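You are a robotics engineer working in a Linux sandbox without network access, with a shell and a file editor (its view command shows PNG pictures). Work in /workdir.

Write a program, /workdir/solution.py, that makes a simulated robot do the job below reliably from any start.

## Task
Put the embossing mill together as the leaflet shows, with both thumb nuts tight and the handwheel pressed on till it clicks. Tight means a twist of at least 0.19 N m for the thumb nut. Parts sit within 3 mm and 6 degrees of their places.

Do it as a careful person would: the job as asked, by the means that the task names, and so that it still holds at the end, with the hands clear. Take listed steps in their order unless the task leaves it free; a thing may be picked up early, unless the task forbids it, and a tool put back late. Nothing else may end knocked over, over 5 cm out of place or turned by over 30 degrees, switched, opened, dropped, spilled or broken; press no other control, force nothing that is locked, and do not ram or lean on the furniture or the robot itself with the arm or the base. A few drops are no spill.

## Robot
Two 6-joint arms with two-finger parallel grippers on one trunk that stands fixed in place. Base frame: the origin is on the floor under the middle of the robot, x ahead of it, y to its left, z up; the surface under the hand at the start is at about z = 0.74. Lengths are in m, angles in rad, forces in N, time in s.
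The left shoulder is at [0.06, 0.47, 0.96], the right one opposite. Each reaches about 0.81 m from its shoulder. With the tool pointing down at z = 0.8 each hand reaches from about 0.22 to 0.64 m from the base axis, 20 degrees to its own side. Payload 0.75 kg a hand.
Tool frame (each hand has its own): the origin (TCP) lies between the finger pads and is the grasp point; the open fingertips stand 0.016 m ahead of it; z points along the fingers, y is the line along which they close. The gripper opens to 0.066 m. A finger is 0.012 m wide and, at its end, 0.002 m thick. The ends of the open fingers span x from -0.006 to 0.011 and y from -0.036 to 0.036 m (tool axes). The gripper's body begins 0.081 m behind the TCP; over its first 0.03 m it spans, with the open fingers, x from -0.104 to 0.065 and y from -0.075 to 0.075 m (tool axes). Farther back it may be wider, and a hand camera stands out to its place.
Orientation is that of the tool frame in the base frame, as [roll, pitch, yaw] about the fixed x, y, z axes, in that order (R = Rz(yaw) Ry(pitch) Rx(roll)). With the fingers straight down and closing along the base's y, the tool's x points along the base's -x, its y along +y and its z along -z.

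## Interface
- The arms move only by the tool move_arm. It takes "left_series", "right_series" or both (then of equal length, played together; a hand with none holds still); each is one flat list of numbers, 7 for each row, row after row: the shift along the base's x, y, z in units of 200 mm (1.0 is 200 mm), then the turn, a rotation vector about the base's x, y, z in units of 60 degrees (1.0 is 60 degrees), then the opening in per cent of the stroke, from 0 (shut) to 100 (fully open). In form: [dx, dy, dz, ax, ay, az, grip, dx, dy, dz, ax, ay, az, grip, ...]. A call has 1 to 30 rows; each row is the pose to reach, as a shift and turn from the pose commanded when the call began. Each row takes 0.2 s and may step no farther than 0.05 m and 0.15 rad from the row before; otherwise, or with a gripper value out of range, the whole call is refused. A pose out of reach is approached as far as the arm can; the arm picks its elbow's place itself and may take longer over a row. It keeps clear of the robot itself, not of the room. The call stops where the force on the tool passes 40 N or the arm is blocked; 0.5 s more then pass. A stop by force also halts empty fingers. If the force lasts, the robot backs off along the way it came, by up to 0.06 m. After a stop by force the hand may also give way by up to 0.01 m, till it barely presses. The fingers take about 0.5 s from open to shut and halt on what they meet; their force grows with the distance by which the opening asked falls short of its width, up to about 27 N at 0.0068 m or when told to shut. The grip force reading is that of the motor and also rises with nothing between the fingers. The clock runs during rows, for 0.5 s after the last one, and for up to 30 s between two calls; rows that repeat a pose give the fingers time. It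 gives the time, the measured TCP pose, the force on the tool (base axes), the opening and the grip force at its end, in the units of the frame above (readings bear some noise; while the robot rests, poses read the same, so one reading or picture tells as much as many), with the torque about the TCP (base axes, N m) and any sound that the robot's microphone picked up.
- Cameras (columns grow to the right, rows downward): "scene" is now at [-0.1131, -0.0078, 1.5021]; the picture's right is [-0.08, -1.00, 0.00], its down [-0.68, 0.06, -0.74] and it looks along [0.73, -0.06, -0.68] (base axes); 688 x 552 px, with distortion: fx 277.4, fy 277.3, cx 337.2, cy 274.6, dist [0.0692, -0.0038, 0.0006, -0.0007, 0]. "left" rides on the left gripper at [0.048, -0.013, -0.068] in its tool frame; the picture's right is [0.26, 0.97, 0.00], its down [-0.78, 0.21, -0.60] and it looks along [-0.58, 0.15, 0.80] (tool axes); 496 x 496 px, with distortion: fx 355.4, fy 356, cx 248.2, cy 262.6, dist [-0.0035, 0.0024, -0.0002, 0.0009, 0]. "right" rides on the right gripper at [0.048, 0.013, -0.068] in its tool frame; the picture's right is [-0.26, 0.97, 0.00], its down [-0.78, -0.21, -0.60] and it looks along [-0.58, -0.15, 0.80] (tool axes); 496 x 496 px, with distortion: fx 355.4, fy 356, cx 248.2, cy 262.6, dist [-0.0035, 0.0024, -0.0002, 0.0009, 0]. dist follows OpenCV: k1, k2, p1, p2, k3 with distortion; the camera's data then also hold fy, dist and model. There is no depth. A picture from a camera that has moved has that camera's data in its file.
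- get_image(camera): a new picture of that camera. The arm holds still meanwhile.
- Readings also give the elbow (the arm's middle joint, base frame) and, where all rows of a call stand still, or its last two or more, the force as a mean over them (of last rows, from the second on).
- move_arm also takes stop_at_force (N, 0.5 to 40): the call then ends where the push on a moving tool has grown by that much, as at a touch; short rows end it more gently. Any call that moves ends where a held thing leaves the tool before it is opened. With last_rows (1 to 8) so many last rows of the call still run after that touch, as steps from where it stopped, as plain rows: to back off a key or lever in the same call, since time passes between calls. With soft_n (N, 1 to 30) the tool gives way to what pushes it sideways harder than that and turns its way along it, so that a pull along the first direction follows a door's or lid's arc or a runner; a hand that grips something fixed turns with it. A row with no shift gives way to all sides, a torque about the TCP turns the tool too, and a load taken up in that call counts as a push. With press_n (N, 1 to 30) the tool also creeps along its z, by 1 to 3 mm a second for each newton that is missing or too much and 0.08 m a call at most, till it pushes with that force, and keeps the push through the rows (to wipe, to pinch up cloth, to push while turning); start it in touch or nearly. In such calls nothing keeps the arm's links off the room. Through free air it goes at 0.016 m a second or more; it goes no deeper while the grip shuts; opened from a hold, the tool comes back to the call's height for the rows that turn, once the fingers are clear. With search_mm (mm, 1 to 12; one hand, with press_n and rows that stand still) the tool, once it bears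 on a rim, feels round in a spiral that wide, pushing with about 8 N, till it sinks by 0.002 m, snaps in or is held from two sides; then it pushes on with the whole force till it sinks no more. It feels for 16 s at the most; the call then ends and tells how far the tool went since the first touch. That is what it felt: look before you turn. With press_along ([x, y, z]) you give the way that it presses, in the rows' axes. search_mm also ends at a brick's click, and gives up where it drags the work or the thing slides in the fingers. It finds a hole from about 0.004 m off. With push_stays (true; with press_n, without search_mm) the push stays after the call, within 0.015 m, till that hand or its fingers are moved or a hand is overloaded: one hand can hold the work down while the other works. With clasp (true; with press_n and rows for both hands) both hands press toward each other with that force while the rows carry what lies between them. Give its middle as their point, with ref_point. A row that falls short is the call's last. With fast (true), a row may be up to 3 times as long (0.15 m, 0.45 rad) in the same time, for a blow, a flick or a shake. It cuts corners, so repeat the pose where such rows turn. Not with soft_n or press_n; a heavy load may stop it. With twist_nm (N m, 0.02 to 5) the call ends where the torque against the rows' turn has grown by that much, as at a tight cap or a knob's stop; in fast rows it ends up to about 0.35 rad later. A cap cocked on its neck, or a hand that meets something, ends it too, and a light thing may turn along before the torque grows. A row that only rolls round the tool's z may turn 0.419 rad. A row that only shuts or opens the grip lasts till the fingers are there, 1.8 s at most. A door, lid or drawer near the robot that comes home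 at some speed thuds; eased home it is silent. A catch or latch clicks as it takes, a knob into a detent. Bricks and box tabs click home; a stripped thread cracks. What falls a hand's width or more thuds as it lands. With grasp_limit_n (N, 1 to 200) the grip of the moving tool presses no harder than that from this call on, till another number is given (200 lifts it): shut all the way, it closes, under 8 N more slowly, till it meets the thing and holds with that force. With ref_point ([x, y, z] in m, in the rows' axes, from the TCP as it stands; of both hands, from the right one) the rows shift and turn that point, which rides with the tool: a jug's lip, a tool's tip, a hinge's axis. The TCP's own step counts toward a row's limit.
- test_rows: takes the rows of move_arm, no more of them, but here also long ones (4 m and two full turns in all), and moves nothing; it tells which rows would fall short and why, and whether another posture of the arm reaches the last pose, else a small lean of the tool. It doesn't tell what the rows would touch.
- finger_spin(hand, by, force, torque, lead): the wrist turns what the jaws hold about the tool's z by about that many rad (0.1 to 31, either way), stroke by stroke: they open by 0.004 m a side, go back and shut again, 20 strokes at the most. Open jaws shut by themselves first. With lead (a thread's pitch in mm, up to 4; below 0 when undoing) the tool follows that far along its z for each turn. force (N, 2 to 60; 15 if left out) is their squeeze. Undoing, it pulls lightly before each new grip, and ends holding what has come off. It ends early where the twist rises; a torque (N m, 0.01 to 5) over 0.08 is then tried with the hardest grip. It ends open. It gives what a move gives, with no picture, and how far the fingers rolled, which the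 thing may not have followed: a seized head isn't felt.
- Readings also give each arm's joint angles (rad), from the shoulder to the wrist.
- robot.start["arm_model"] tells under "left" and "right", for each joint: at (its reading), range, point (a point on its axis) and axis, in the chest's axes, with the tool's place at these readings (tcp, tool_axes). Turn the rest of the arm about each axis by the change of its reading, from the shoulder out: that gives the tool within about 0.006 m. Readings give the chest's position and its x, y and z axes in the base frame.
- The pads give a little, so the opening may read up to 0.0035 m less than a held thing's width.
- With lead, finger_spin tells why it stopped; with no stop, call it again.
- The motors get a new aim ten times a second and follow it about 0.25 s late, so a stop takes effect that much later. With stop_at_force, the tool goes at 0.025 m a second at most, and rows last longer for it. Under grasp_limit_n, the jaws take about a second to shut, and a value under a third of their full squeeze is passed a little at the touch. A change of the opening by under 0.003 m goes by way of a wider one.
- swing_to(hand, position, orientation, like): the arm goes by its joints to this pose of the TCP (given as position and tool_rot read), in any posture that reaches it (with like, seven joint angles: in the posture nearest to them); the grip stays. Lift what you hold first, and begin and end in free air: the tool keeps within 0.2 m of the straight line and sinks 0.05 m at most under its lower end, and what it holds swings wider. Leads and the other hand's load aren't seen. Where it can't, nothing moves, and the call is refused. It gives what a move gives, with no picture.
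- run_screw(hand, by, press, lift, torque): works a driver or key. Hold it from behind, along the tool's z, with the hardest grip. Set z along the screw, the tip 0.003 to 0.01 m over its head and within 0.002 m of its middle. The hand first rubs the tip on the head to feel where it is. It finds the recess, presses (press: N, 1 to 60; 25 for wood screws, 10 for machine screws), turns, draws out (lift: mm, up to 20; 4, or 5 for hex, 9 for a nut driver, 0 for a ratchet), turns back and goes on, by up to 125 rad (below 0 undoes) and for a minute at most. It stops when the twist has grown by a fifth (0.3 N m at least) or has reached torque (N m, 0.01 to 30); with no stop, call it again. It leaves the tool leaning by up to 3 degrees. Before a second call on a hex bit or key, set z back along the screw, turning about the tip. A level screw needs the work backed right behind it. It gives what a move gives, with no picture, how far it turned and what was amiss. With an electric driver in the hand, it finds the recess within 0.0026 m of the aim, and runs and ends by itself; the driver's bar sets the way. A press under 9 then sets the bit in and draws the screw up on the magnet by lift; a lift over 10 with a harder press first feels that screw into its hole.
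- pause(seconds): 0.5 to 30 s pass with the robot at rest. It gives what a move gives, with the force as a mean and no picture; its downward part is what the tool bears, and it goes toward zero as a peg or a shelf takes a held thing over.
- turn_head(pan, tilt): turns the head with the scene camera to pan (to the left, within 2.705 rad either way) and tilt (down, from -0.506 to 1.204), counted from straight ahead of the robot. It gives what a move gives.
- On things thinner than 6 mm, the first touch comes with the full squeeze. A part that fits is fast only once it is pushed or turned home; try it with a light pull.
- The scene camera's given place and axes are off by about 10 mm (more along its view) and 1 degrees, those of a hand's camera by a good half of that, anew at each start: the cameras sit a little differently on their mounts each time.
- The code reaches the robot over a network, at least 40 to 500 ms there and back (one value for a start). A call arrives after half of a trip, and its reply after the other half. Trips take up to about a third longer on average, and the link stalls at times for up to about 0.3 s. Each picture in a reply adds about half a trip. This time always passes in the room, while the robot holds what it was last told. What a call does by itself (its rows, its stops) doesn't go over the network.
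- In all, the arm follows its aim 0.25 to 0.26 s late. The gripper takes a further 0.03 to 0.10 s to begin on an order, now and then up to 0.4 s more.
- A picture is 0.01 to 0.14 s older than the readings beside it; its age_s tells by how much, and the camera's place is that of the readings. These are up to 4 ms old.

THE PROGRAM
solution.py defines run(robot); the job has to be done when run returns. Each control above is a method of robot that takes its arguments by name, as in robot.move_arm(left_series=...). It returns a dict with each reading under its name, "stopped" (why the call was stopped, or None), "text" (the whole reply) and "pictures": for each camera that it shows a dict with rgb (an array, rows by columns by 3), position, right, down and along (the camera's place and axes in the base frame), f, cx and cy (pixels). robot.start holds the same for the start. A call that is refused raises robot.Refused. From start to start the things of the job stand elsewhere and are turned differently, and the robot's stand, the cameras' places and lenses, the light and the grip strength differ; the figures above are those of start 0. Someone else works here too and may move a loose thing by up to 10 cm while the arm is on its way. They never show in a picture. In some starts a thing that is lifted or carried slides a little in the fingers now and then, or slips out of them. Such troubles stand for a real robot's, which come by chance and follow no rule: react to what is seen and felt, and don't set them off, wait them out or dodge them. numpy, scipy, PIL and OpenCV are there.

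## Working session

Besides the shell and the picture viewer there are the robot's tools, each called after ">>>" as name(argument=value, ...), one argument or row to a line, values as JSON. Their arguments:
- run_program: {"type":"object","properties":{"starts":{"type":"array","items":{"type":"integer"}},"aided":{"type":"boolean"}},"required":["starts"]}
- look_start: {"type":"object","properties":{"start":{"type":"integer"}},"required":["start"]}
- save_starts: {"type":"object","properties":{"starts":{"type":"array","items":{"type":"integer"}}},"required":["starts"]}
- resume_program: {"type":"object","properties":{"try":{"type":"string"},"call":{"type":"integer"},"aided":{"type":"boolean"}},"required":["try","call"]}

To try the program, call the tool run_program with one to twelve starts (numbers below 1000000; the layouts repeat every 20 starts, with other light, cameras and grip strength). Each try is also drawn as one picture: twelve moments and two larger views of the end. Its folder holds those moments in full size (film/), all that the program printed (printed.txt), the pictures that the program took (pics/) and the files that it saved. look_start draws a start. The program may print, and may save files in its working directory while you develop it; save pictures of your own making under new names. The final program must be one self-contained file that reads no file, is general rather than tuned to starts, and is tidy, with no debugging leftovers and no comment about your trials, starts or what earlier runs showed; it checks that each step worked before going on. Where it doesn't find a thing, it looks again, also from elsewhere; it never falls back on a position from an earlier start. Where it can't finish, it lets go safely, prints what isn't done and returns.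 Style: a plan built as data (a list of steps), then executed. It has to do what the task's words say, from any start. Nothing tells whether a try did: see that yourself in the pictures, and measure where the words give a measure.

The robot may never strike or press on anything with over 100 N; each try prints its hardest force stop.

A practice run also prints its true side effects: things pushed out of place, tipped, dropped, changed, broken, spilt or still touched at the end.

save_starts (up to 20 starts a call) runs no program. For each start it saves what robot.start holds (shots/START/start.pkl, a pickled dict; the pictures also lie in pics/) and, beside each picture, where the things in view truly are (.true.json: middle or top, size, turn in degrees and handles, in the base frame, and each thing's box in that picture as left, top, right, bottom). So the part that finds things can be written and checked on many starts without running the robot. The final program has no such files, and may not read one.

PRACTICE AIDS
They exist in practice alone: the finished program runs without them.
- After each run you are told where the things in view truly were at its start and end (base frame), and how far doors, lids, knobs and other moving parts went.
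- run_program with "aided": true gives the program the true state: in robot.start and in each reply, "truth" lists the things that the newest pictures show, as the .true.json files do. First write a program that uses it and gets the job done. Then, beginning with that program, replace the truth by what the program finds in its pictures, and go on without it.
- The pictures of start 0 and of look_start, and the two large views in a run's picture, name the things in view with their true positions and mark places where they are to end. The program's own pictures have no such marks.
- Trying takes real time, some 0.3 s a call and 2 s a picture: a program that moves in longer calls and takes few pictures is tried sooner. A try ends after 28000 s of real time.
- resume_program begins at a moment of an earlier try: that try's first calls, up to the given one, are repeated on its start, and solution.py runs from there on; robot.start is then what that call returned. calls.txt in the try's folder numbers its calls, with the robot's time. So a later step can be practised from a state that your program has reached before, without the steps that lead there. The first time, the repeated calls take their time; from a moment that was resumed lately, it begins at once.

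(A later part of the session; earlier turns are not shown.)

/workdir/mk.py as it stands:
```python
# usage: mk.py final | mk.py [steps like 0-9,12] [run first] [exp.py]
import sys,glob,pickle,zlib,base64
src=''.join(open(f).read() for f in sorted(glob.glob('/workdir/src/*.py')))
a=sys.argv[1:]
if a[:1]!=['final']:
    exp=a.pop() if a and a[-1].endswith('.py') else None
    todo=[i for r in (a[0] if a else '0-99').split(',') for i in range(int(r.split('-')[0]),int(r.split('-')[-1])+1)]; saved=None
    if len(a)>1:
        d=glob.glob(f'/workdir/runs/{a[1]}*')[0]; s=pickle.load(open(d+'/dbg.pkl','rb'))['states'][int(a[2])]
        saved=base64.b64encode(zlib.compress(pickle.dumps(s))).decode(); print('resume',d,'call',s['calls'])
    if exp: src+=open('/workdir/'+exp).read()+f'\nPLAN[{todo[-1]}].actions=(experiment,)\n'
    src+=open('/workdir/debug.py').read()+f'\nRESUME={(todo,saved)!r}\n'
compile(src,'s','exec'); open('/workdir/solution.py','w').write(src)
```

```bash
cd /workdir; ls pics | head -50; ls runs | head -8; ls runs/001* | head
```

```text
all_left.png
all_scene.png
m.png
m1.png
m2.png
002_start1
003_start0
004_start0
005_start0
006_start0
007_start0
007_start1
007_start2ls: cannot access 'runs/001*': No such file or directory
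```

```bash
cd /workdir; ls runs/002_start1 runs/002_start1/pics runs/003_start0/pics | head -80; python3 - <<'E'
import cv2,glob,numpy as np
fs=sorted(glob.glob('/workdir/runs/002_start1/pics/*.png'))[:30]
ims=[cv2.resize(cv2.imread(f),(248,248)) for f in fs]
for i,f in zip(ims,fs): cv2.putText(i,f.split('/')[-1],(3,14),0,0.45,(0,0,255),1)
while len(ims)%6: ims.append(ims[0]*0)
cv2.imwrite('/workdir/pics/m.png',np.vstack([np.hstack(ims[i:i+6]) for i in range(0,len(ims),6)]))
E
```

```text
runs/002_start1:
pics

runs/002_start1/pics:
000_left.json
000_left.png
000_right.json
000_right.png
000_scene.json
000_scene.png

runs/003_start0/pics:
000_left.json
000_left.png
000_right.json
000_right.png
000_scene.json
000_scene.png
002_scene.json
002_scene.png
004_right.json
004_right.png
006_right.json
006_right.png
009_right.json
009_right.png
011_right.json
011_right.png
013_right.json
013_right.png
015_right.json
015_right.png
018_right.json
018_right.png
020_right.json
020_right.png
022_right.json
022_right.png
025_right.json
025_right.png
```

View /workdir/pics/m.png

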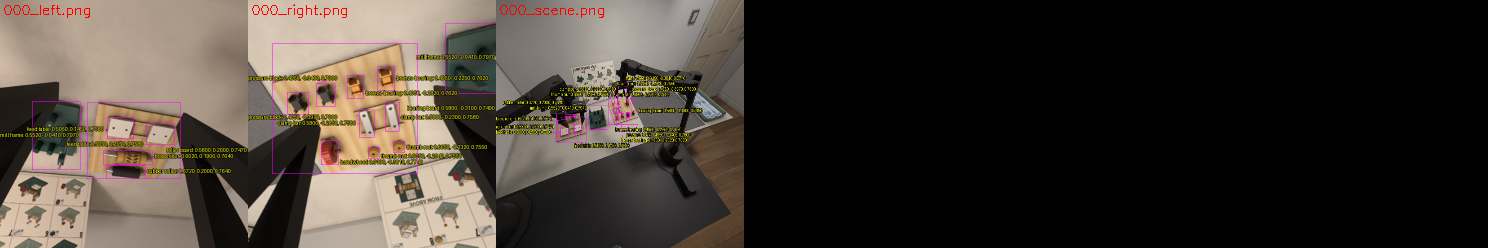

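```bash
cd /workdir; python3 - <<'E'
import cv2,glob,numpy as np
fs=sorted(glob.glob('/workdir/runs/003_start0/pics/*.png'))[3:27]
ims=[cv2.resize(cv2.imread(f),(248,248)) for f in fs]
for i,f in zip(ims,fs): cv2.putText(i,f.split('/')[-1],(3,14),0,0.45,(0,0,255),1)
while len(ims)%6: ims.append(ims[0]*0)
cv2.imwrite('/workdir/pics/m.png',np.vstack([np.hstack(ims[i:i+6]) for i in range(0,len(ims),6)]))
E
```

```text
(no output)
```

View /workdir/pics/m.png

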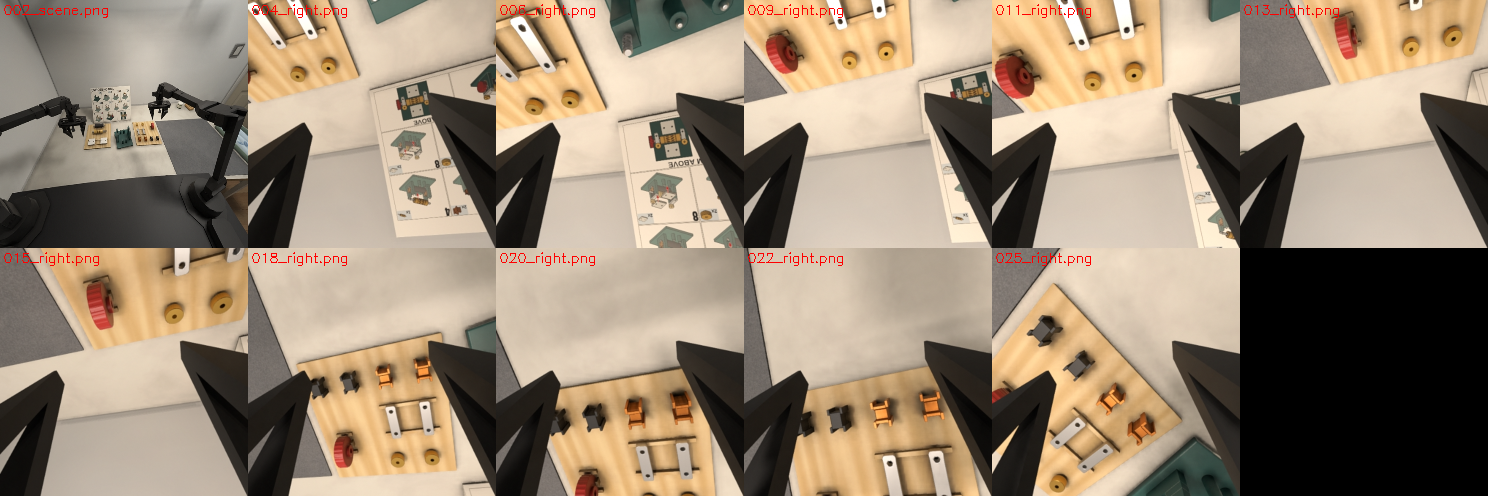

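```bash
cd /workdir; python3 - <<'E'
import cv2,glob,numpy as np
fs=sorted(glob.glob('/workdir/runs/004_start0/pics/*.png'))[3:27]
ims=[cv2.resize(cv2.imread(f),(248,248)) for f in fs]
for i,f in zip(ims,fs): cv2.putText(i,f.split('/')[-1],(3,14),0,0.45,(0,0,255),1)
while len(ims)%6: ims.append(ims[0]*0)
cv2.imwrite('/workdir/pics/m.png',np.vstack([np.hstack(ims[i:i+6]) for i in range(0,len(ims),6)]))
E
```

```text
(no output)
```

View /workdir/pics/m.png

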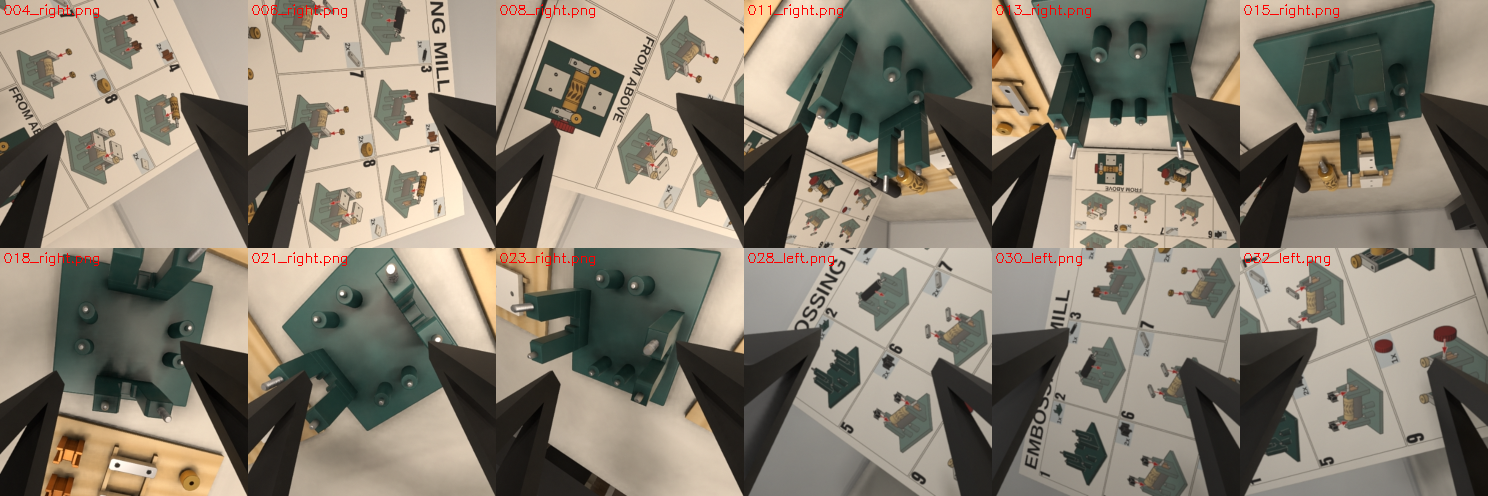

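```bash
cd /workdir; python3 mk.py final; wc -l solution.py; grep -n "print(\|open(\|import \|truth\|pickle" solution.py | grep -v "arm.open\|def open" ; grep -n "#" solution.py | grep -v "^[0-9]*:# -" | cut -c1-150; md5sum solution.py
```

```text
2126 solution.py
7:from collections import Counter
8:from dataclasses import dataclass, field, replace
9:from functools import cache, cached_property
10:from itertools import combinations
12:import cv2
13:import numpy as np
14:from scipy.optimize import least_squares
15:from scipy.spatial.transform import Rotation
2102:            print(f'{step.title}: {trouble}')
2118:                print(f'withdrawing the {arm.side} hand: {trouble}')
2126:    print('Not done: ' + '; '.join(step.title for step in steps) if steps else 'The mill is put together.')
231:TABLE = 740.0           # height of the work surface
232:HOUSING, POST, POST_TOP, STUD_TOP = 55.0, 22.0, 96.0, 116.0     # x of the housings, y of studs and dowels
234:PAD = 3.4               # the middle of the finger pads, along the tool's x
362:    twins: list                 # turns that leave the part looking and working the same
363:    rests: list                 # the ways in which it can lie on a level surface, the handiest first
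364:    grips: list = ()            # (tool pose in the part's frame, opening when shut on it, cost)
365:    turning: list = ()          # further grips, for turning a part over that has fallen
366:    steady: float = 18.0        # let go at this tilt, it still tips back into its rest
367:    axis: np.ndarray = None     # the axis of a round part
368:    holes: np.ndarray = None    # the line from one hole of a plate to the other
369:    flip: np.ndarray = None     # a turn that leaves the part looking much the same, though it is not
474:    score: float        # share of the expected edges that the picture shows
475:    evidence: float     # edges shown, less those missed; it tells poses apart that show different edges
829:LOWER = np.array([-2.9, -1.7, 0.5, -2.2, 0.3, -2.97])       # the joint ranges that are used
835:SKY = TABLE + 140       # above this height the hands travel freely
836:DECK = (202, 818)       # the robot's own deck, with a margin: its front edge and its height
892:        self.opening = self.gripped = STROKE    # the opening asked for, and the one at which the fingers last shut
893:        self.held, self.hold = None, None       # the thing in the hand, and its pose in the tool frame
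894:        self.mishaps = []                       # the tool's poses at which something went wrong
895:        self.clicks = 0                         # how often something was heard to click home
939:    # -- moving
1101:STEEPEST = 38.0     # how far the hand can lean with its fingertips on the table, in degrees
1124:    way: np.ndarray = None      # the direction in which the hand comes and goes; by default its own
1125:    play: float = 7.0           # how far the fingers stand off the part on each side
1126:    upright: bool = False       # the tool has to stand in line with the part
1127:    twins: list = None          # the part's turns that will do here, if not all of them
1128:    room: float = 0.5           # the least gap that the hand has to keep
1136:    tools: list                 # the tool's pose at each site
1228:WORKPLACE = shift(325, -12, TABLE) @ turn(EZ, -66)      # where both hands reach all of the frame from above
1229:AHEAD, BESIDE = (560, -60), [(580, -310), (600, 200)]   # the first looks: at the middle of the bench, and to its sides
1232:FRAME_SEEN = 0.46                                       # the least score of a true sighting
1233:NEW_STAND = 1 / np.r_[14, 14, np.inf, np.inf, np.inf, 0.07]     # a frame seen this far off has been moved
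1250:        self.robot, self.due = robot, Counter(parts)    # how many parts of each kind have yet to be put in
1252:        self.busy = list(self.arms)         # the arms that are not at their resting places
1254:        self.seats = []                     # (kind, pose in the frame) of the parts put in
1255:        self.sightings = []                 # (arm, joints, camera pose in the frame, number of the frame's stand)
1257:        self.built = FRAME                  # the frame with those parts in it
1258:        self.hints, self.sweeps = [], 0     # places near which parts went astray; how often the bench was searched
1259:        self.insertion = None               # the part that is being put in
1303:    # -- calibration
1396:    # -- close looks
1443:    # -- surveys
1491:FRICTION_RADIUS = 113.0     # how far from its middle the frame bears on the table
1492:SEATED = 2.9                # a part that is seen this near its seat, and goes no farther, is home
1493:DETOUR = 5.0                # what it costs to set a part down and grip it anew
1654:        self.left_at = left_at      # how far from its seat the part was let go
1829:SWING = 2.75                # a stroke turns the wrist from this angle on one side to the same on the other
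1830:LIGHT = 12                  # the grip for running a nut down, in N
1831:SNUG, TIGHT = 0.17, 0.30    # wrist torques in N m; the latter allows for friction and for the reading's error
1832:WRIST_STIFFNESS = 8.6       # N m for each rad by which the last joint trails its command
2041:    seat: np.ndarray = None     # the part's pose in the frame
2042:    contacts: tuple = ()        # (distance from the seat where the part meets a guide, how well it has to be in line)
5fa60c475f478b82f079cff904695d75  solution.py
```

>>> run_program(
  starts=[58,59,60,61,62,63,64,65,66,67,68,74],
)

```text
start 58: the program ran to its end; ended at 1605 s after 1043 calls; force stops 0; side effects: none; picture: runs/044_start58/film.png
truly, at the start (base frame, m): mill frame middle [0.525, -0.044, 0.797], turned -95.0 degrees; rubber roller middle [0.672, 0.2, 0.764], turned 180.0 degrees; brass roller middle [0.602, 0.19, 0.764], turned 180.0 degrees; bronze bearing middle [0.495, -0.225, 0.762], turned -90.0 degrees; pressure block middle [0.495, -0.34, 0.76], turned -90.0 degrees; clamp bar middle [0.58, -0.23, 0.758], turned -90.0 degrees; feed table middle [0.505, 0.255, 0.758], turned -90.0 degrees; bronze bearing middle [0.495, -0.282, 0.762], turned -90.0 degrees; pressure block middle [0.495, -0.397, 0.76], turned -90.0 degrees; clamp bar middle [0.58, -0.285, 0.758], turned -90.0 degrees; feed table middle [0.505, 0.145, 0.758], turned -90.0 degrees; thumb nut middle [0.665, -0.232, 0.755], turned 90.0 degrees; thumb nut middle [0.665, -0.294, 0.755], turned 90.0 degrees; handwheel middle [0.619, -0.381, 0.774], turned 0.0 degrees; bearing board middle [0.58, -0.31, 0.749], turned -90.0 degrees; roller board middle [0.58, 0.2, 0.747], turned -90.0 degrees
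truly, at the end (base frame, m): mill frame middle [0.321, -0.007, 0.797], turned -65.0 degrees; rubber roller middle [0.322, -0.007, 0.78], turned 25.0 degrees; brass roller middle [0.326, -0.015, 0.812], turned -155.0 degrees; bronze bearing middle [0.298, 0.043, 0.799], turned 115.0 degrees; pressure block middle [0.298, 0.043, 0.824], turned 115.0 degrees; clamp bar middle [0.344, -0.057, 0.84], turned 116.0 degrees; feed table middle [0.367, 0.014, 0.791], turned -65.0 degrees; pressure block middle [0.344, -0.056, 0.824], turned 115.0 degrees; clamp bar middle [0.298, 0.044, 0.84], turned 115.0 degrees; feed table middle [0.276, -0.028, 0.791], turned -65.0 degrees; thumb nut middle [0.364, -0.048, 0.852], turned -135.0 degrees; thumb nut middle [0.318, 0.052, 0.852], turned 25.0 degrees; handwheel middle [0.355, -0.078, 0.812], turned -155.0 degrees; bearing board middle [0.578, -0.311, 0.749], turned -90.0 degrees; roller board middle [0.577, 0.201, 0.747], turned -90.0 degrees
The mill is put together.

start 59: the program ran to its end; ended at 1676 s after 1029 calls; force stops 0; side effects: none; picture: runs/044_start59/film.png
truly, at the start (base frame, m): mill frame middle [0.572, -0.043, 0.797], turned -69.0 degrees; rubber roller middle [0.672, 0.2, 0.764], turned -180.0 degrees; brass roller middle [0.602, 0.19, 0.764], turned -180.0 degrees; bronze bearing middle [0.495, -0.225, 0.762], turned -90.0 degrees; pressure block middle [0.495, -0.34, 0.76], turned -90.0 degrees; clamp bar middle [0.58, -0.23, 0.758], turned -90.0 degrees; feed table middle [0.505, 0.255, 0.758], turned -90.0 degrees; bronze bearing middle [0.495, -0.282, 0.762], turned -90.0 degrees; pressure block middle [0.495, -0.397, 0.76], turned -90.0 degrees; clamp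 bar middle [0.58, -0.285, 0.758], turned -90.0 degrees; feed table middle [0.505, 0.145, 0.758], turned -90.0 degrees; thumb nut middle [0.665, -0.232, 0.755], turned 90.0 degrees; thumb nut middle [0.665, -0.294, 0.755], turned 90.0 degrees; handwheel middle [0.619, -0.381, 0.774], turned 0.0 degrees; roller board middle [0.58, 0.2, 0.747], turned -90.0 degrees; bearing board middle [0.58, -0.31, 0.749], turned -90.0 degrees
truly, at the end (base frame, m): mill frame middle [0.319, -0.015, 0.797], turned -64.0 degrees; rubber roller middle [0.32, -0.015, 0.78], turned 26.0 degrees; brass roller middle [0.324, -0.023, 0.812], turned -154.0 degrees; bronze bearing middle [0.343, -0.064, 0.799], turned 116.0 degrees; pressure block middle [0.295, 0.035, 0.824], turned 116.0 degrees; clamp bar middle [0.343, -0.064, 0.84], turned 115.0 degrees; feed table middle [0.364, 0.007, 0.791], turned -64.0 degrees; bronze bearing middle [0.295, 0.035, 0.799], turned 116.0 degrees; pressure block middle [0.343, -0.064, 0.824], turned 116.0 degrees; clamp bar middle [0.296, 0.035, 0.84], turned 116.0 degrees; feed table middle [0.274, -0.037, 0.791], turned -64.0 degrees; thumb nut middle [0.363, -0.055, 0.852], turned -122.0 degrees; thumb nut middle [0.315, 0.044, 0.852], turned -69.0 degrees; handwheel middle [0.354, -0.086, 0.812], turned -154.0 degrees; bearing board middle [0.577, -0.311, 0.749], turned -90.0 degrees; roller board middle [0.576, 0.202, 0.747], turned -90.0 degrees
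bearing by the handwheel: the right arm: stopped in row 7 (right hand): the held thing left the tool; the commanded pose is now the measured one
The mill is put together.

start 60: the program ran to its end; ended at 1492 s after 1002 calls; force stops 0; side effects: none; picture: runs/044_start60/film.png
truly, at the start (base frame, m): mill frame middle [0.528, -0.072, 0.797], turned -82.0 degrees; rubber roller middle [0.676, 0.172, 0.764], turned -180.0 degrees; brass roller middle [0.606, 0.161, 0.764], turned -180.0 degrees; bronze bearing middle [0.495, -0.225, 0.762], turned -90.0 degrees; pressure block middle [0.495, -0.34, 0.76], turned -90.0 degrees; clamp bar middle [0.58, -0.23, 0.758], turned -90.0 degrees; feed table middle [0.509, 0.226, 0.758], turned -90.0 degrees; bronze bearing middle [0.495, -0.282, 0.762], turned -90.0 degrees; pressure block middle [0.495, -0.397, 0.76], turned -90.0 degrees; clamp bar middle [0.58, -0.285, 0.758], turned -90.0 degrees; feed table middle [0.509, 0.116, 0.758], turned -90.0 degrees; thumb nut middle [0.665, -0.232, 0.755], turned 90.0 degrees; thumb nut middle [0.665, -0.294, 0.755], turned 90.0 degrees; handwheel middle [0.619, -0.381, 0.774], turned 0.0 degrees; bearing board middle [0.58, -0.31, 0.749], turned -90.0 degrees; roller board middle [0.584, 0.171, 0.747], turned -90.0 degrees
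truly, at the end (base frame, m): mill frame middle [0.324, -0.01, 0.797], turned -53.0 degrees; rubber roller middle [0.324, -0.011, 0.78], turned -143.0 degrees; brass roller middle [0.33, -0.018, 0.812], turned -144.0 degrees; bronze bearing middle [0.357, -0.054, 0.799], turned -53.0 degrees; pressure block middle [0.291, 0.034, 0.824], turned -53.0 degrees; clamp bar middle [0.357, -0.054, 0.84], turned 127.0 degrees; feed table middle [0.284, -0.04, 0.791], turned 127.0 degrees; bronze bearing middle [0.291, 0.034, 0.799], turned -53.0 degrees; pressure block middle [0.357, -0.054, 0.824], turned -53.0 degrees; clamp bar middle [0.291, 0.034, 0.84], turned -53.0 degrees; feed table middle [0.364, 0.02, 0.791], turned 127.0 degrees; thumb nut middle [0.375, -0.041, 0.852], turned -34.0 degrees; thumb nut middle [0.309, 0.047, 0.852], turned -38.0 degrees; handwheel middle [0.371, -0.074, 0.812], turned -145.0 degrees; bearing board middle [0.578, -0.311, 0.749], turned -90.0 degrees; roller board middle [0.583, 0.172, 0.747], turned -90.0 degrees
clamp bar by the handwheel: the clamp bar has slid too far in the fingers
The mill is put together.

start 61: the program ran to its end; ended at 2110 s after 1164 calls; force stops 0; side effects: none; picture: runs/044_start61/film.png
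truly, at the start (base frame, m): mill frame middle [0.552, -0.04, 0.797], turned -93.0 degrees; rubber roller middle [0.672, 0.2, 0.764], turned -180.0 degrees; brass roller middle [0.602, 0.19, 0.764], turned -180.0 degrees; bronze bearing middle [0.495, -0.225, 0.762], turned -90.0 degrees; pressure block middle [0.495, -0.34, 0.76], turned -90.0 degrees; clamp bar middle [0.58, -0.23, 0.758], turned -90.0 degrees; feed table middle [0.505, 0.255, 0.758], turned -90.0 degrees; bronze bearing middle [0.495, -0.282, 0.762], turned -90.0 degrees; pressure block middle [0.495, -0.397, 0.76], turned -90.0 degrees; clamp bar middle [0.58, -0.285, 0.758], turned -90.0 degrees; feed table middle [0.505, 0.145, 0.758], turned -90.0 degrees; thumb nut middle [0.665, -0.232, 0.755], turned 90.0 degrees; thumb nut middle [0.665, -0.294, 0.755], turned 90.0 degrees; handwheel middle [0.619, -0.381, 0.774], turned 0.0 degrees; roller board middle [0.58, 0.2, 0.747], turned -90.0 degrees; bearing board middle [0.58, -0.31, 0.749], turned -90.0 degrees
truly, at the end (base frame, m): mill frame middle [0.311, -0.027, 0.797], turned -71.0 degrees; rubber roller middle [0.312, -0.027, 0.78], turned 19.0 degrees; brass roller middle [0.314, -0.036, 0.812], turned -161.0 degrees; bronze bearing middle [0.329, -0.079, 0.799], turned 109.0 degrees; pressure block middle [0.294, 0.026, 0.824], turned 109.0 degrees; clamp bar middle [0.329, -0.078, 0.84], turned 109.0 degrees; feed table middle [0.215, -0.061, 0.753], turned 109.0 degrees; bronze bearing middle [0.294, 0.026, 0.799], turned 109.0 degrees; pressure block middle [0.329, -0.078, 0.824], turned 109.0 degrees; clamp bar middle [0.294, 0.025, 0.84], turned 109.0 degrees; feed table middle [0.359, -0.011, 0.791], turned 109.0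 degrees; thumb nut middle [0.35, -0.072, 0.852], turned -150.0 degrees; thumb nut middle [0.314, 0.032, 0.852], turned -57.0 degrees; handwheel middle [0.617, -0.382, 0.774], turned 0.0 degrees; bearing board middle [0.578, -0.31, 0.749], turned -90.0 degrees; roller board middle [0.577, 0.201, 0.747], turned -90.0 degrees
brass roller: the brass roller stands 4.2 mm off its seat
thumb nut far from the handwheel: the thumb nut goes no farther, 4.5 mm above its bar
feed table by the dowels: the left arm: stopped in row 13 (left hand): the held thing left the tool; the commanded pose is now the measured one
feed table by the dowels: no grip gets the feed table from where it lies to its place
feed table by the dowels: no grip gets the feed table from where it lies to its place
feed table by the dowels: no grip gets the feed table from where it lies to its place
feed table by the dowels: no grip gets the feed table from where it lies to its place
feed table by the dowels: no grip gets the feed table from where it lies to its place
feed table by the dowels: no grip gets the feed table from where it lies to its place
feed table by the dowels: no grip gets the feed table from where it lies to its place
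Not done: feed table by the dowels; handwheel

start 62: the program ran to its end; ended at 1788 s after 1053 calls; force stops 0; side effects: none; picture: runs/044_start62/film.png
truly, at the start (base frame, m): mill frame middle [0.521, -0.054, 0.797], turned -86.0 degrees; rubber roller middle [0.672, 0.2, 0.764], turned 180.0 degrees; brass roller middle [0.602, 0.19, 0.764], turned 180.0 degrees; bronze bearing middle [0.495, -0.225, 0.762], turned -90.0 degrees; pressure block middle [0.495, -0.34, 0.76], turned -90.0 degrees; clamp bar middle [0.58, -0.23, 0.758], turned -90.0 degrees; feed table middle [0.505, 0.255, 0.758], turned -90.0 degrees; bronze bearing middle [0.495, -0.282, 0.762], turned -90.0 degrees; pressure block middle [0.495, -0.397, 0.76], turned -90.0 degrees; clamp bar middle [0.58, -0.285, 0.758], turned -90.0 degrees; feed table middle [0.505, 0.145, 0.758], turned -90.0 degrees; thumb nut middle [0.665, -0.232, 0.755], turned 90.0 degrees; thumb nut middle [0.665, -0.294, 0.755], turned 90.0 degrees; handwheel middle [0.619, -0.381, 0.774], turned 0.0 degrees; bearing board middle [0.58, -0.31, 0.749], turned -90.0 degrees; roller board middle [0.58, 0.2, 0.747], turned -90.0 degrees
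truly, at the end (base frame, m): mill frame middle [0.322, -0.017, 0.797], turned -64.0 degrees; rubber roller middle [0.323, -0.017, 0.78], turned 26.0 degrees; brass roller middle [0.327, -0.025, 0.812], turned -154.0 degrees; bronze bearing middle [0.298, 0.033, 0.799], turned 116.0 degrees; pressure block middle [0.298, 0.033, 0.824], turned 116.0 degrees; clamp bar middle [0.347, -0.066, 0.84], turned 116.0 degrees; feed table middle [0.278, -0.039, 0.791], turned 116.0 degrees; bronze bearing middle [0.347, -0.066, 0.799], turned -64.0 degrees; pressure block middle [0.346, -0.066, 0.824], turned 116.0 degrees; clamp bar middle [0.298, 0.033, 0.84], turned 116.0 degrees; feed table middle [0.367, 0.005, 0.791], turned 117.0 degrees; thumb nut middle [0.366, -0.057, 0.852], turned 16.0 degrees; thumb nut middle [0.318, 0.042, 0.852], turned -49.0 degrees; handwheel middle [0.357, -0.088, 0.812], turned -154.0 degrees; bearing board middle [0.578, -0.311, 0.749], turned -90.0 degrees; roller board middle [0.579, 0.2, 0.747], turned -90.0 degrees
brass roller: the brass roller stands 3.9 mm off its seat
The mill is put together.

start 63: the program ran to its end; ended at 1565 s after 1084 calls; force stops 0; side effects: none; picture: runs/044_start63/film.png
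truly, at the start (base frame, m): mill frame middle [0.584, -0.071, 0.797], turned -80.0 degrees; rubber roller middle [0.672, 0.2, 0.764], turned 180.0 degrees; brass roller middle [0.602, 0.19, 0.764], turned 180.0 degrees; bronze bearing middle [0.502, -0.224, 0.762], turned -90.0 degrees; pressure block middle [0.502, -0.339, 0.76], turned -90.0 degrees; clamp bar middle [0.587, -0.229, 0.758], turned -90.0 degrees; feed table middle [0.505, 0.255, 0.758], turned -90.0 degrees; bronze bearing middle [0.502, -0.281, 0.762], turned -90.0 degrees; pressure block middle [0.502, -0.396, 0.76], turned -90.0 degrees; clamp bar middle [0.587, -0.284, 0.758], turned -90.0 degrees; feed table middle [0.505, 0.145, 0.758], turned -90.0 degrees; thumb nut middle [0.672, -0.231, 0.755], turned 90.0 degrees; thumb nut middle [0.672, -0.293, 0.755], turned 90.0 degrees; handwheel middle [0.626, -0.38, 0.774], turned 0.0 degrees; bearing board middle [0.587, -0.309, 0.749], turned -90.0 degrees; roller board middle [0.58, 0.2, 0.747], turned -90.0 degrees
truly, at the end (base frame, m): mill frame middle [0.32, -0.017, 0.797], turned -60.0 degrees; rubber roller middle [0.32, -0.017, 0.78], turned 30.0 degrees; brass roller middle [0.325, -0.025, 0.812], turned -150.0 degrees; bronze bearing middle [0.347, -0.065, 0.799], turned -61.0 degrees; pressure block middle [0.347, -0.064, 0.824], turned 120.0 degrees; clamp bar middle [0.347, -0.064, 0.84], turned 119.0 degrees; feed table middle [0.276, -0.042, 0.791], turned 120.0 degrees; bronze bearing middle [0.292, 0.031, 0.799], turned 120.0 degrees; pressure block middle [0.292, 0.031, 0.824], turned 120.0 degrees; clamp bar middle [0.293, 0.031, 0.84], turned 120.0 degrees; feed table middle [0.363, 0.008, 0.791], turned 120.0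 degrees; thumb nut middle [0.366, -0.054, 0.852], turned -133.0 degrees; thumb nut middle [0.311, 0.042, 0.852], turned 22.0 degrees; handwheel middle [0.359, -0.085, 0.812], turned -150.0 degrees; bearing board middle [0.585, -0.309, 0.749], turned -90.0 degrees; roller board middle [0.576, 0.201, 0.747], turned -90.0 degrees
The mill is put together.

start 64: the program ran to its end; ended at 1693 s after 976 calls; force stops 0; side effects: none; picture: runs/044_start64/film.png
truly, at the start (base frame, m): mill frame middle [0.527, -0.056, 0.797], turned -117.0 degrees; rubber roller middle [0.675, 0.234, 0.764], turned 178.0 degrees; brass roller middle [0.605, 0.227, 0.764], turned 178.0 degrees; bronze bearing middle [0.495, -0.225, 0.762], turned -90.0 degrees; pressure block middle [0.495, -0.34, 0.76], turned -90.0 degrees; clamp bar middle [0.58, -0.23, 0.758], turned -90.0 degrees; feed table middle [0.51, 0.295, 0.758], turned -92.0 degrees; bronze bearing middle [0.495, -0.282, 0.762], turned -90.0 degrees; pressure block middle [0.495, -0.397, 0.76], turned -90.0 degrees; clamp bar middle [0.58, -0.285, 0.758], turned -90.0 degrees; feed table middle [0.506, 0.185, 0.758], turned -92.0 degrees; thumb nut middle [0.665, -0.232, 0.755], turned 90.0 degrees; thumb nut middle [0.665, -0.294, 0.755], turned 90.0 degrees; handwheel middle [0.619, -0.381, 0.774], turned 0.0 degrees; bearing board middle [0.58, -0.31, 0.749], turned -90.0 degrees; roller board middle [0.583, 0.238, 0.747], turned -92.0 degrees
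truly, at the end (base frame, m): mill frame middle [0.315, -0.016, 0.797], turned -68.0 degrees; rubber roller middle [0.315, -0.016, 0.78], turned 22.0 degrees; brass roller middle [0.319, -0.024, 0.812], turned -158.0 degrees; bronze bearing middle [0.294, 0.036, 0.799], turned 112.0 degrees; pressure block middle [0.336, -0.066, 0.824], turned 112.0 degrees; clamp bar middle [0.336, -0.066, 0.84], turned 113.0 degrees; feed table middle [0.361, 0.003, 0.791], turned -68.0 degrees; bronze bearing middle [0.335, -0.067, 0.799], turned 113.0 degrees; pressure block middle [0.294, 0.036, 0.824], turned 112.0 degrees; clamp bar middle [0.294, 0.036, 0.84], turned 112.0 degrees; feed table middle [0.268, -0.034, 0.791], turned -68.0 degrees; thumb nut middle [0.356, -0.058, 0.852], turned -146.0 degrees; thumb nut middle [0.314, 0.044, 0.852], turned -56.0 degrees; handwheel middle [0.345, -0.089, 0.812], turned -158.0 degrees; bearing board middle [0.58, -0.31, 0.749], turned -90.0 degrees; roller board middle [0.58, 0.239, 0.747], turned -92.0 degrees
The mill is put together.

start 65: the program ran to its end; ended at 1847 s after 1052 calls; force stops 0; side effects: none; picture: runs/044_start65/film.png
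truly, at the start (base frame, m): mill frame middle [0.544, -0.046, 0.797], turned -72.0 degrees; rubber roller middle [0.672, 0.2, 0.764], turned -180.0 degrees; brass roller middle [0.602, 0.19, 0.764], turned -180.0 degrees; bronze bearing middle [0.497, -0.225, 0.762], turned -89.0 degrees; pressure block middle [0.499, -0.34, 0.76], turned -89.0 degrees; clamp bar middle [0.582, -0.228, 0.758], turned -89.0 degrees; feed table middle [0.505, 0.255, 0.758], turned -90.0 degrees; bronze bearing middle [0.498, -0.282, 0.762], turned -89.0 degrees; pressure block middle [0.499, -0.397, 0.76], turned -89.0 degrees; clamp bar middle [0.583, -0.283, 0.758], turned -89.0 degrees; feed table middle [0.505, 0.145, 0.758], turned -90.0 degrees; thumb nut middle [0.667, -0.229, 0.755], turned 91.0 degrees; thumb nut middle [0.668, -0.291, 0.755], turned 91.0 degrees; handwheel middle [0.623, -0.379, 0.774], turned 1.0 degrees; bearing board middle [0.583, -0.308, 0.749], turned -89.0 degrees
truly, at the end (base frame, m): mill frame middle [0.321, -0.019, 0.797], turned -61.0 degrees; rubber roller middle [0.321, -0.019, 0.78], turned 29.0 degrees; brass roller middle [0.326, -0.027, 0.812], turned -151.0 degrees; pressure block middle [0.294, 0.029, 0.824], turned 119.0 degrees; clamp bar middle [0.349, -0.067, 0.84], turned 119.0 degrees; feed table middle [0.365, 0.005, 0.791], turned -60.0 degrees; bronze bearing middle [0.294, 0.029, 0.799], turned 119.0 degrees; pressure block middle [0.348, -0.067, 0.824], turned 119.0 degrees; clamp bar middle [0.294, 0.029, 0.84], turned 119.0 degrees; feed table middle [0.278, -0.044, 0.791], turned -60.0 degrees; thumb nut middle [0.367, -0.056, 0.852], turned -43.0 degrees; thumb nut middle [0.313, 0.04, 0.852], turned -43.0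 degrees; handwheel middle [0.36, -0.088, 0.812], turned -151.0 degrees; bearing board middle [0.579, -0.31, 0.749], turned -89.0 degrees; roller board middle [0.578, 0.201, 0.747], turned -90.0 degrees
The mill is put together.

start 66: the program ran to its end; ended at 1409 s after 979 calls; force stops 0; side effects: none; picture: runs/044_start66/film.png
truly, at the start (base frame, m): mill frame middle [0.586, -0.079, 0.797], turned -94.0 degrees; rubber roller middle [0.672, 0.2, 0.764], turned 180.0 degrees; brass roller middle [0.602, 0.19, 0.764], turned 180.0 degrees; bronze bearing middle [0.495, -0.225, 0.762], turned -90.0 degrees; pressure block middle [0.495, -0.34, 0.76], turned -90.0 degrees; clamp bar middle [0.58, -0.23, 0.758], turned -90.0 degrees; feed table middle [0.505, 0.255, 0.758], turned -90.0 degrees; bronze bearing middle [0.495, -0.282, 0.762], turned -90.0 degrees; pressure block middle [0.495, -0.397, 0.76], turned -90.0 degrees; clamp bar middle [0.58, -0.285, 0.758], turned -90.0 degrees; feed table middle [0.505, 0.145, 0.758], turned -90.0 degrees; thumb nut middle [0.665, -0.232, 0.755], turned 90.0 degrees; thumb nut middle [0.665, -0.294, 0.755], turned 90.0 degrees; handwheel middle [0.619, -0.381, 0.774], turned 0.0 degrees; roller board middle [0.58, 0.2, 0.747], turned -90.0 degrees; bearing board middle [0.58, -0.31, 0.749], turned -90.0 degrees
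truly, at the end (base frame, m): mill frame middle [0.316, -0.013, 0.797], turned -54.0 degrees; rubber roller middle [0.317, -0.013, 0.78], turned 36.0 degrees; brass roller middle [0.322, -0.02, 0.812], turned -145.0 degrees; bronze bearing middle [0.284, 0.032, 0.799], turned 126.0 degrees; pressure block middle [0.284, 0.032, 0.824], turned 126.0 degrees; clamp bar middle [0.349, -0.057, 0.84], turned 125.0 degrees; feed table middle [0.357, 0.016, 0.791], turned -55.0 degrees; bronze bearing middle [0.348, -0.058, 0.799], turned -55.0 degrees; pressure block middle [0.348, -0.057, 0.824], turned -54.0 degrees; clamp bar middle [0.284, 0.032, 0.84], turned 126.0 degrees; feed table middle [0.276, -0.042, 0.791], turned -54.0 degrees; thumb nut middle [0.366, -0.045, 0.852], turned -125.0 degrees; thumb nut middle [0.302, 0.045, 0.852], turned -39.0 degrees; handwheel middle [0.362, -0.077, 0.812], turned -145.0 degrees; bearing board middle [0.578, -0.309, 0.749], turned -90.0 degrees; roller board middle [0.577, 0.201, 0.747], turned -90.0 degrees
The mill is put together.

start 67: the program ran to its end; ended at 1425 s after 963 calls; force stops 0; side effects: none; picture: runs/044_start67/film.png
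truly, at the start (base frame, m): mill frame middle [0.554, -0.04, 0.797], turned -77.0 degrees; rubber roller middle [0.672, 0.2, 0.764], turned 180.0 degrees; brass roller middle [0.602, 0.19, 0.764], turned 180.0 degrees; bronze bearing middle [0.495, -0.225, 0.762], turned -90.0 degrees; pressure block middle [0.495, -0.34, 0.76], turned -90.0 degrees; clamp bar middle [0.58, -0.23, 0.758], turned -90.0 degrees; feed table middle [0.505, 0.255, 0.758], turned -90.0 degrees; bronze bearing middle [0.495, -0.282, 0.762], turned -90.0 degrees; pressure block middle [0.495, -0.397, 0.76], turned -90.0 degrees; clamp bar middle [0.58, -0.285, 0.758], turned -90.0 degrees; feed table middle [0.505, 0.145, 0.758], turned -90.0 degrees; thumb nut middle [0.665, -0.232, 0.755], turned 90.0 degrees; thumb nut middle [0.665, -0.294, 0.755], turned 90.0 degrees; handwheel middle [0.619, -0.381, 0.774], turned 0.0 degrees; bearing board middle [0.58, -0.31, 0.749], turned -90.0 degrees; roller board middle [0.58, 0.2, 0.747], turned -90.0 degrees
truly, at the end (base frame, m): mill frame middle [0.323, -0.02, 0.797], turned -70.0 degrees; rubber roller middle [0.323, -0.019, 0.78], turned 20.0 degrees; brass roller middle [0.327, -0.028, 0.812], turned -159.0 degrees; bronze bearing middle [0.343, -0.071, 0.799], turned 110.0 degrees; pressure block middle [0.343, -0.071, 0.824], turned 110.0 degrees; clamp bar middle [0.343, -0.071, 0.84], turned 111.0 degrees; feed table middle [0.276, -0.037, 0.791], turned 111.0 degrees; pressure block middle [0.304, 0.032, 0.824], turned 110.0 degrees; clamp bar middle [0.304, 0.032, 0.84], turned 111.0 degrees; feed table middle [0.37, -0.003, 0.791], turned 110.0 degrees; thumb nut middle [0.363, -0.064, 0.852], turned -55.0 degrees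; thumb nut middle [0.325, 0.039, 0.852], turned -21.0 degrees; handwheel middle [0.352, -0.093, 0.812], turned -159.0 degrees; bearing board middle [0.58, -0.31, 0.749], turned -90.0 degrees; roller board middle [0.578, 0.201, 0.747], turned -90.0 degrees
The mill is put together.

start 68: the program ran to its end; ended at 1620 s after 1033 calls; force stops 0; side effects: none; picture: runs/044_start68/film.png
truly, at the start (base frame, m): mill frame middle [0.538, -0.04, 0.797], turned -82.0 degrees; rubber roller middle [0.677, 0.216, 0.764], turned -180.0 degrees; brass roller middle [0.607, 0.205, 0.764], turned -180.0 degrees; bronze bearing middle [0.495, -0.225, 0.762], turned -90.0 degrees; pressure block middle [0.495, -0.34, 0.76], turned -90.0 degrees; clamp bar middle [0.58, -0.23, 0.758], turned -90.0 degrees; feed table middle [0.509, 0.269, 0.758], turned -90.0 degrees; bronze bearing middle [0.495, -0.282, 0.762], turned -90.0 degrees; pressure block middle [0.495, -0.397, 0.76], turned -90.0 degrees; clamp bar middle [0.58, -0.285, 0.758], turned -90.0 degrees; feed table middle [0.51, 0.159, 0.758], turned -90.0 degrees; thumb nut middle [0.665, -0.232, 0.755], turned 90.0 degrees; thumb nut middle [0.665, -0.294, 0.755], turned 90.0 degrees; handwheel middle [0.619, -0.381, 0.774], turned 0.0 degrees; bearing board middle [0.58, -0.31, 0.749], turned -90.0 degrees; roller board middle [0.584, 0.215, 0.747], turned -90.0 degrees
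truly, at the end (base frame, m): mill frame middle [0.322, -0.012, 0.797], turned -66.0 degrees; rubber roller middle [0.322, -0.012, 0.78], turned 24.0 degrees; brass roller middle [0.327, -0.02, 0.812], turned -156.0 degrees; bronze bearing middle [0.345, -0.062, 0.799], turned 114.0 degrees; pressure block middle [0.345, -0.062, 0.824], turned 114.0 degrees; clamp bar middle [0.299, 0.039, 0.84], turned 115.0 degrees; feed table middle [0.368, 0.008, 0.791], turned -65.0 degrees; bronze bearing middle [0.299, 0.038, 0.799], turned 114.0 degrees; pressure block middle [0.299, 0.038, 0.824], turned 114.0 degrees; clamp bar middle [0.344, -0.062, 0.84], turned -66.0 degrees; feed table middle [0.276, -0.033, 0.791], turned -65.0 degrees; thumb nut middle [0.365, -0.053, 0.852], turned -51.0 degrees; thumb nut middle [0.319, 0.047, 0.852], turned -138.0 degrees; handwheel middle [0.355, -0.084, 0.812], turned -156.0 degrees; bearing board middle [0.577, -0.311, 0.749], turned -90.0 degrees; roller board middle [0.582, 0.216, 0.747], turned -89.0 degrees
The mill is put together.

start 74: the program ran to its end; ended at 1585 s after 1116 calls; force stops 0; side effects: none; picture: runs/044_start74/film.png
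truly, at the start (base frame, m): mill frame middle [0.534, -0.063, 0.797], turned -74.0 degrees; rubber roller middle [0.674, 0.211, 0.764], turned -178.0 degrees; brass roller middle [0.604, 0.199, 0.764], turned -178.0 degrees; bronze bearing middle [0.495, -0.225, 0.762], turned -90.0 degrees; pressure block middle [0.495, -0.34, 0.76], turned -90.0 degrees; clamp bar middle [0.58, -0.23, 0.758], turned -90.0 degrees; feed table middle [0.505, 0.26, 0.758], turned -88.0 degrees; bronze bearing middle [0.495, -0.282, 0.762], turned -90.0 degrees; pressure block middle [0.495, -0.397, 0.76], turned -90.0 degrees; clamp bar middle [0.58, -0.285, 0.758], turned -90.0 degrees; feed table middle [0.508, 0.151, 0.758], turned -88.0 degrees; thumb nut middle [0.665, -0.232, 0.755], turned 90.0 degrees; thumb nut middle [0.665, -0.294, 0.755], turned 90.0 degrees; handwheel middle [0.619, -0.381, 0.774], turned 0.0 degrees; roller board middle [0.582, 0.208, 0.747], turned -88.0 degrees; bearing board middle [0.58, -0.31, 0.749], turned -90.0 degrees
truly, at the end (base frame, m): mill frame middle [0.328, -0.015, 0.797], turned -57.0 degrees; rubber roller middle [0.329, -0.015, 0.78], turned -147.0 degrees; brass roller middle [0.334, -0.023, 0.812], turned -146.0 degrees; bronze bearing middle [0.298, 0.031, 0.799], turned 123.0 degrees; pressure block middle [0.298, 0.031, 0.824], turned 123.0 degrees; clamp bar middle [0.298, 0.031, 0.84], turned 123.0 degrees; feed table middle [0.286, -0.042, 0.791], turned 123.0 degrees; pressure block middle [0.359, -0.061, 0.824], turned -57.0 degrees; clamp bar middle [0.358, -0.061, 0.84], turned -56.0 degrees; feed table middle [0.37, 0.012, 0.791], turned 123.0 degrees; thumb nut middle [0.377, -0.049, 0.852], turned -41.0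 degrees; thumb nut middle [0.317, 0.043, 0.852], turned -46.0 degrees; handwheel middle [0.373, -0.081, 0.812], turned -146.0 degrees; bearing board middle [0.578, -0.311, 0.749], turned -90.0 degrees; roller board middle [0.58, 0.209, 0.747], turned -88.0 degrees
rubber roller: the rubber roller sticks 2.9 mm short of its seat
The mill is put together.
```

```bash
cd /workdir; cp solution.py final_044.py; grep -h "off its seat\|short of its seat" runs/03[4-9]*/printed.txt runs/04*/printed.txt | cut -c1-90; grep -l "off its seat\|short of its seat" runs/03[4-9]*/printed.txt runs/04*/printed.txt; ls runs/044_start61/pics | grep png | sort -n | tail -80 | tr '\n' ' '
```

```text
clamp bar far from the handwheel: the clamp bar sticks 9.1 mm short of its seat [c703]
brass roller: the brass roller stands 3.2 mm off its seat [c336]
rubber roller: the rubber roller stands 5.3 mm off its seat [c215]
brass roller: the brass roller stands 3.7 mm off its seat [c306]
brass roller: the brass roller stands 3.0 mm off its seat [c316]
brass roller: the brass roller stands 4.2 mm off its seat
brass roller: the brass roller stands 3.9 mm off its seat
rubber roller: the rubber roller sticks 2.9 mm short of its seat
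runs/037_start23/printed.txt
runs/037_start28/printed.txt
runs/038_start9/printed.txt
runs/042_start38/printed.txt
runs/043_start53/printed.txt
runs/044_start61/printed.txt
runs/044_start62/printed.txt
runs/044_start74/printed.txt
930_right.png 940_right.png 944_left.png 946_left.png 959_left.png 962_left.png 969_left.png 976_left.png 983_left.png 997_left.png 1002_left.png 1006_left.png 1008_left.png 1018_left.png 1028_right.png 1030_right.png 1032_right.png 1035_right.png 1038_right.png 1040_right.png 1042_right.png 1046_right.png 1050_right.png 1052_right.png 1056_left.png 1058_left.png 1064_right.png 1066_right.png 1068_right.png 1070_right.png 1074_right.png 1077_right.png 1080_right.png 1084_left.png 1086_left.png 1092_right.png 1094_right.png 1096_right.png 1098_right.png 1102_right.png 1105_right.png 1107_right.png 1112_left.png 1114_left.png 1120_right.png 1122_right.png 1124_right.png 1126_right.png 1130_right.png 1133_right.png 1135_right.png 1139_left.png 1141_left.png 1148_right.png 1150_right.png 1152_right.png 1154_right.png 1158_right.png 1161_right.png 1163_right.png 1167_left.png 1169_left.png 1176_right.png 1178_right.png 1180_right.png 1182_right.png 1186_right.png 1189_right.png 1191_right.png 1195_left.png 1197_left.png 1203_right.png 1205_right.png 1208_right.png 1210_right.png 1214_right.png 1217_right.png 1219_right.png 1223_left.png 1225_left.png 
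```

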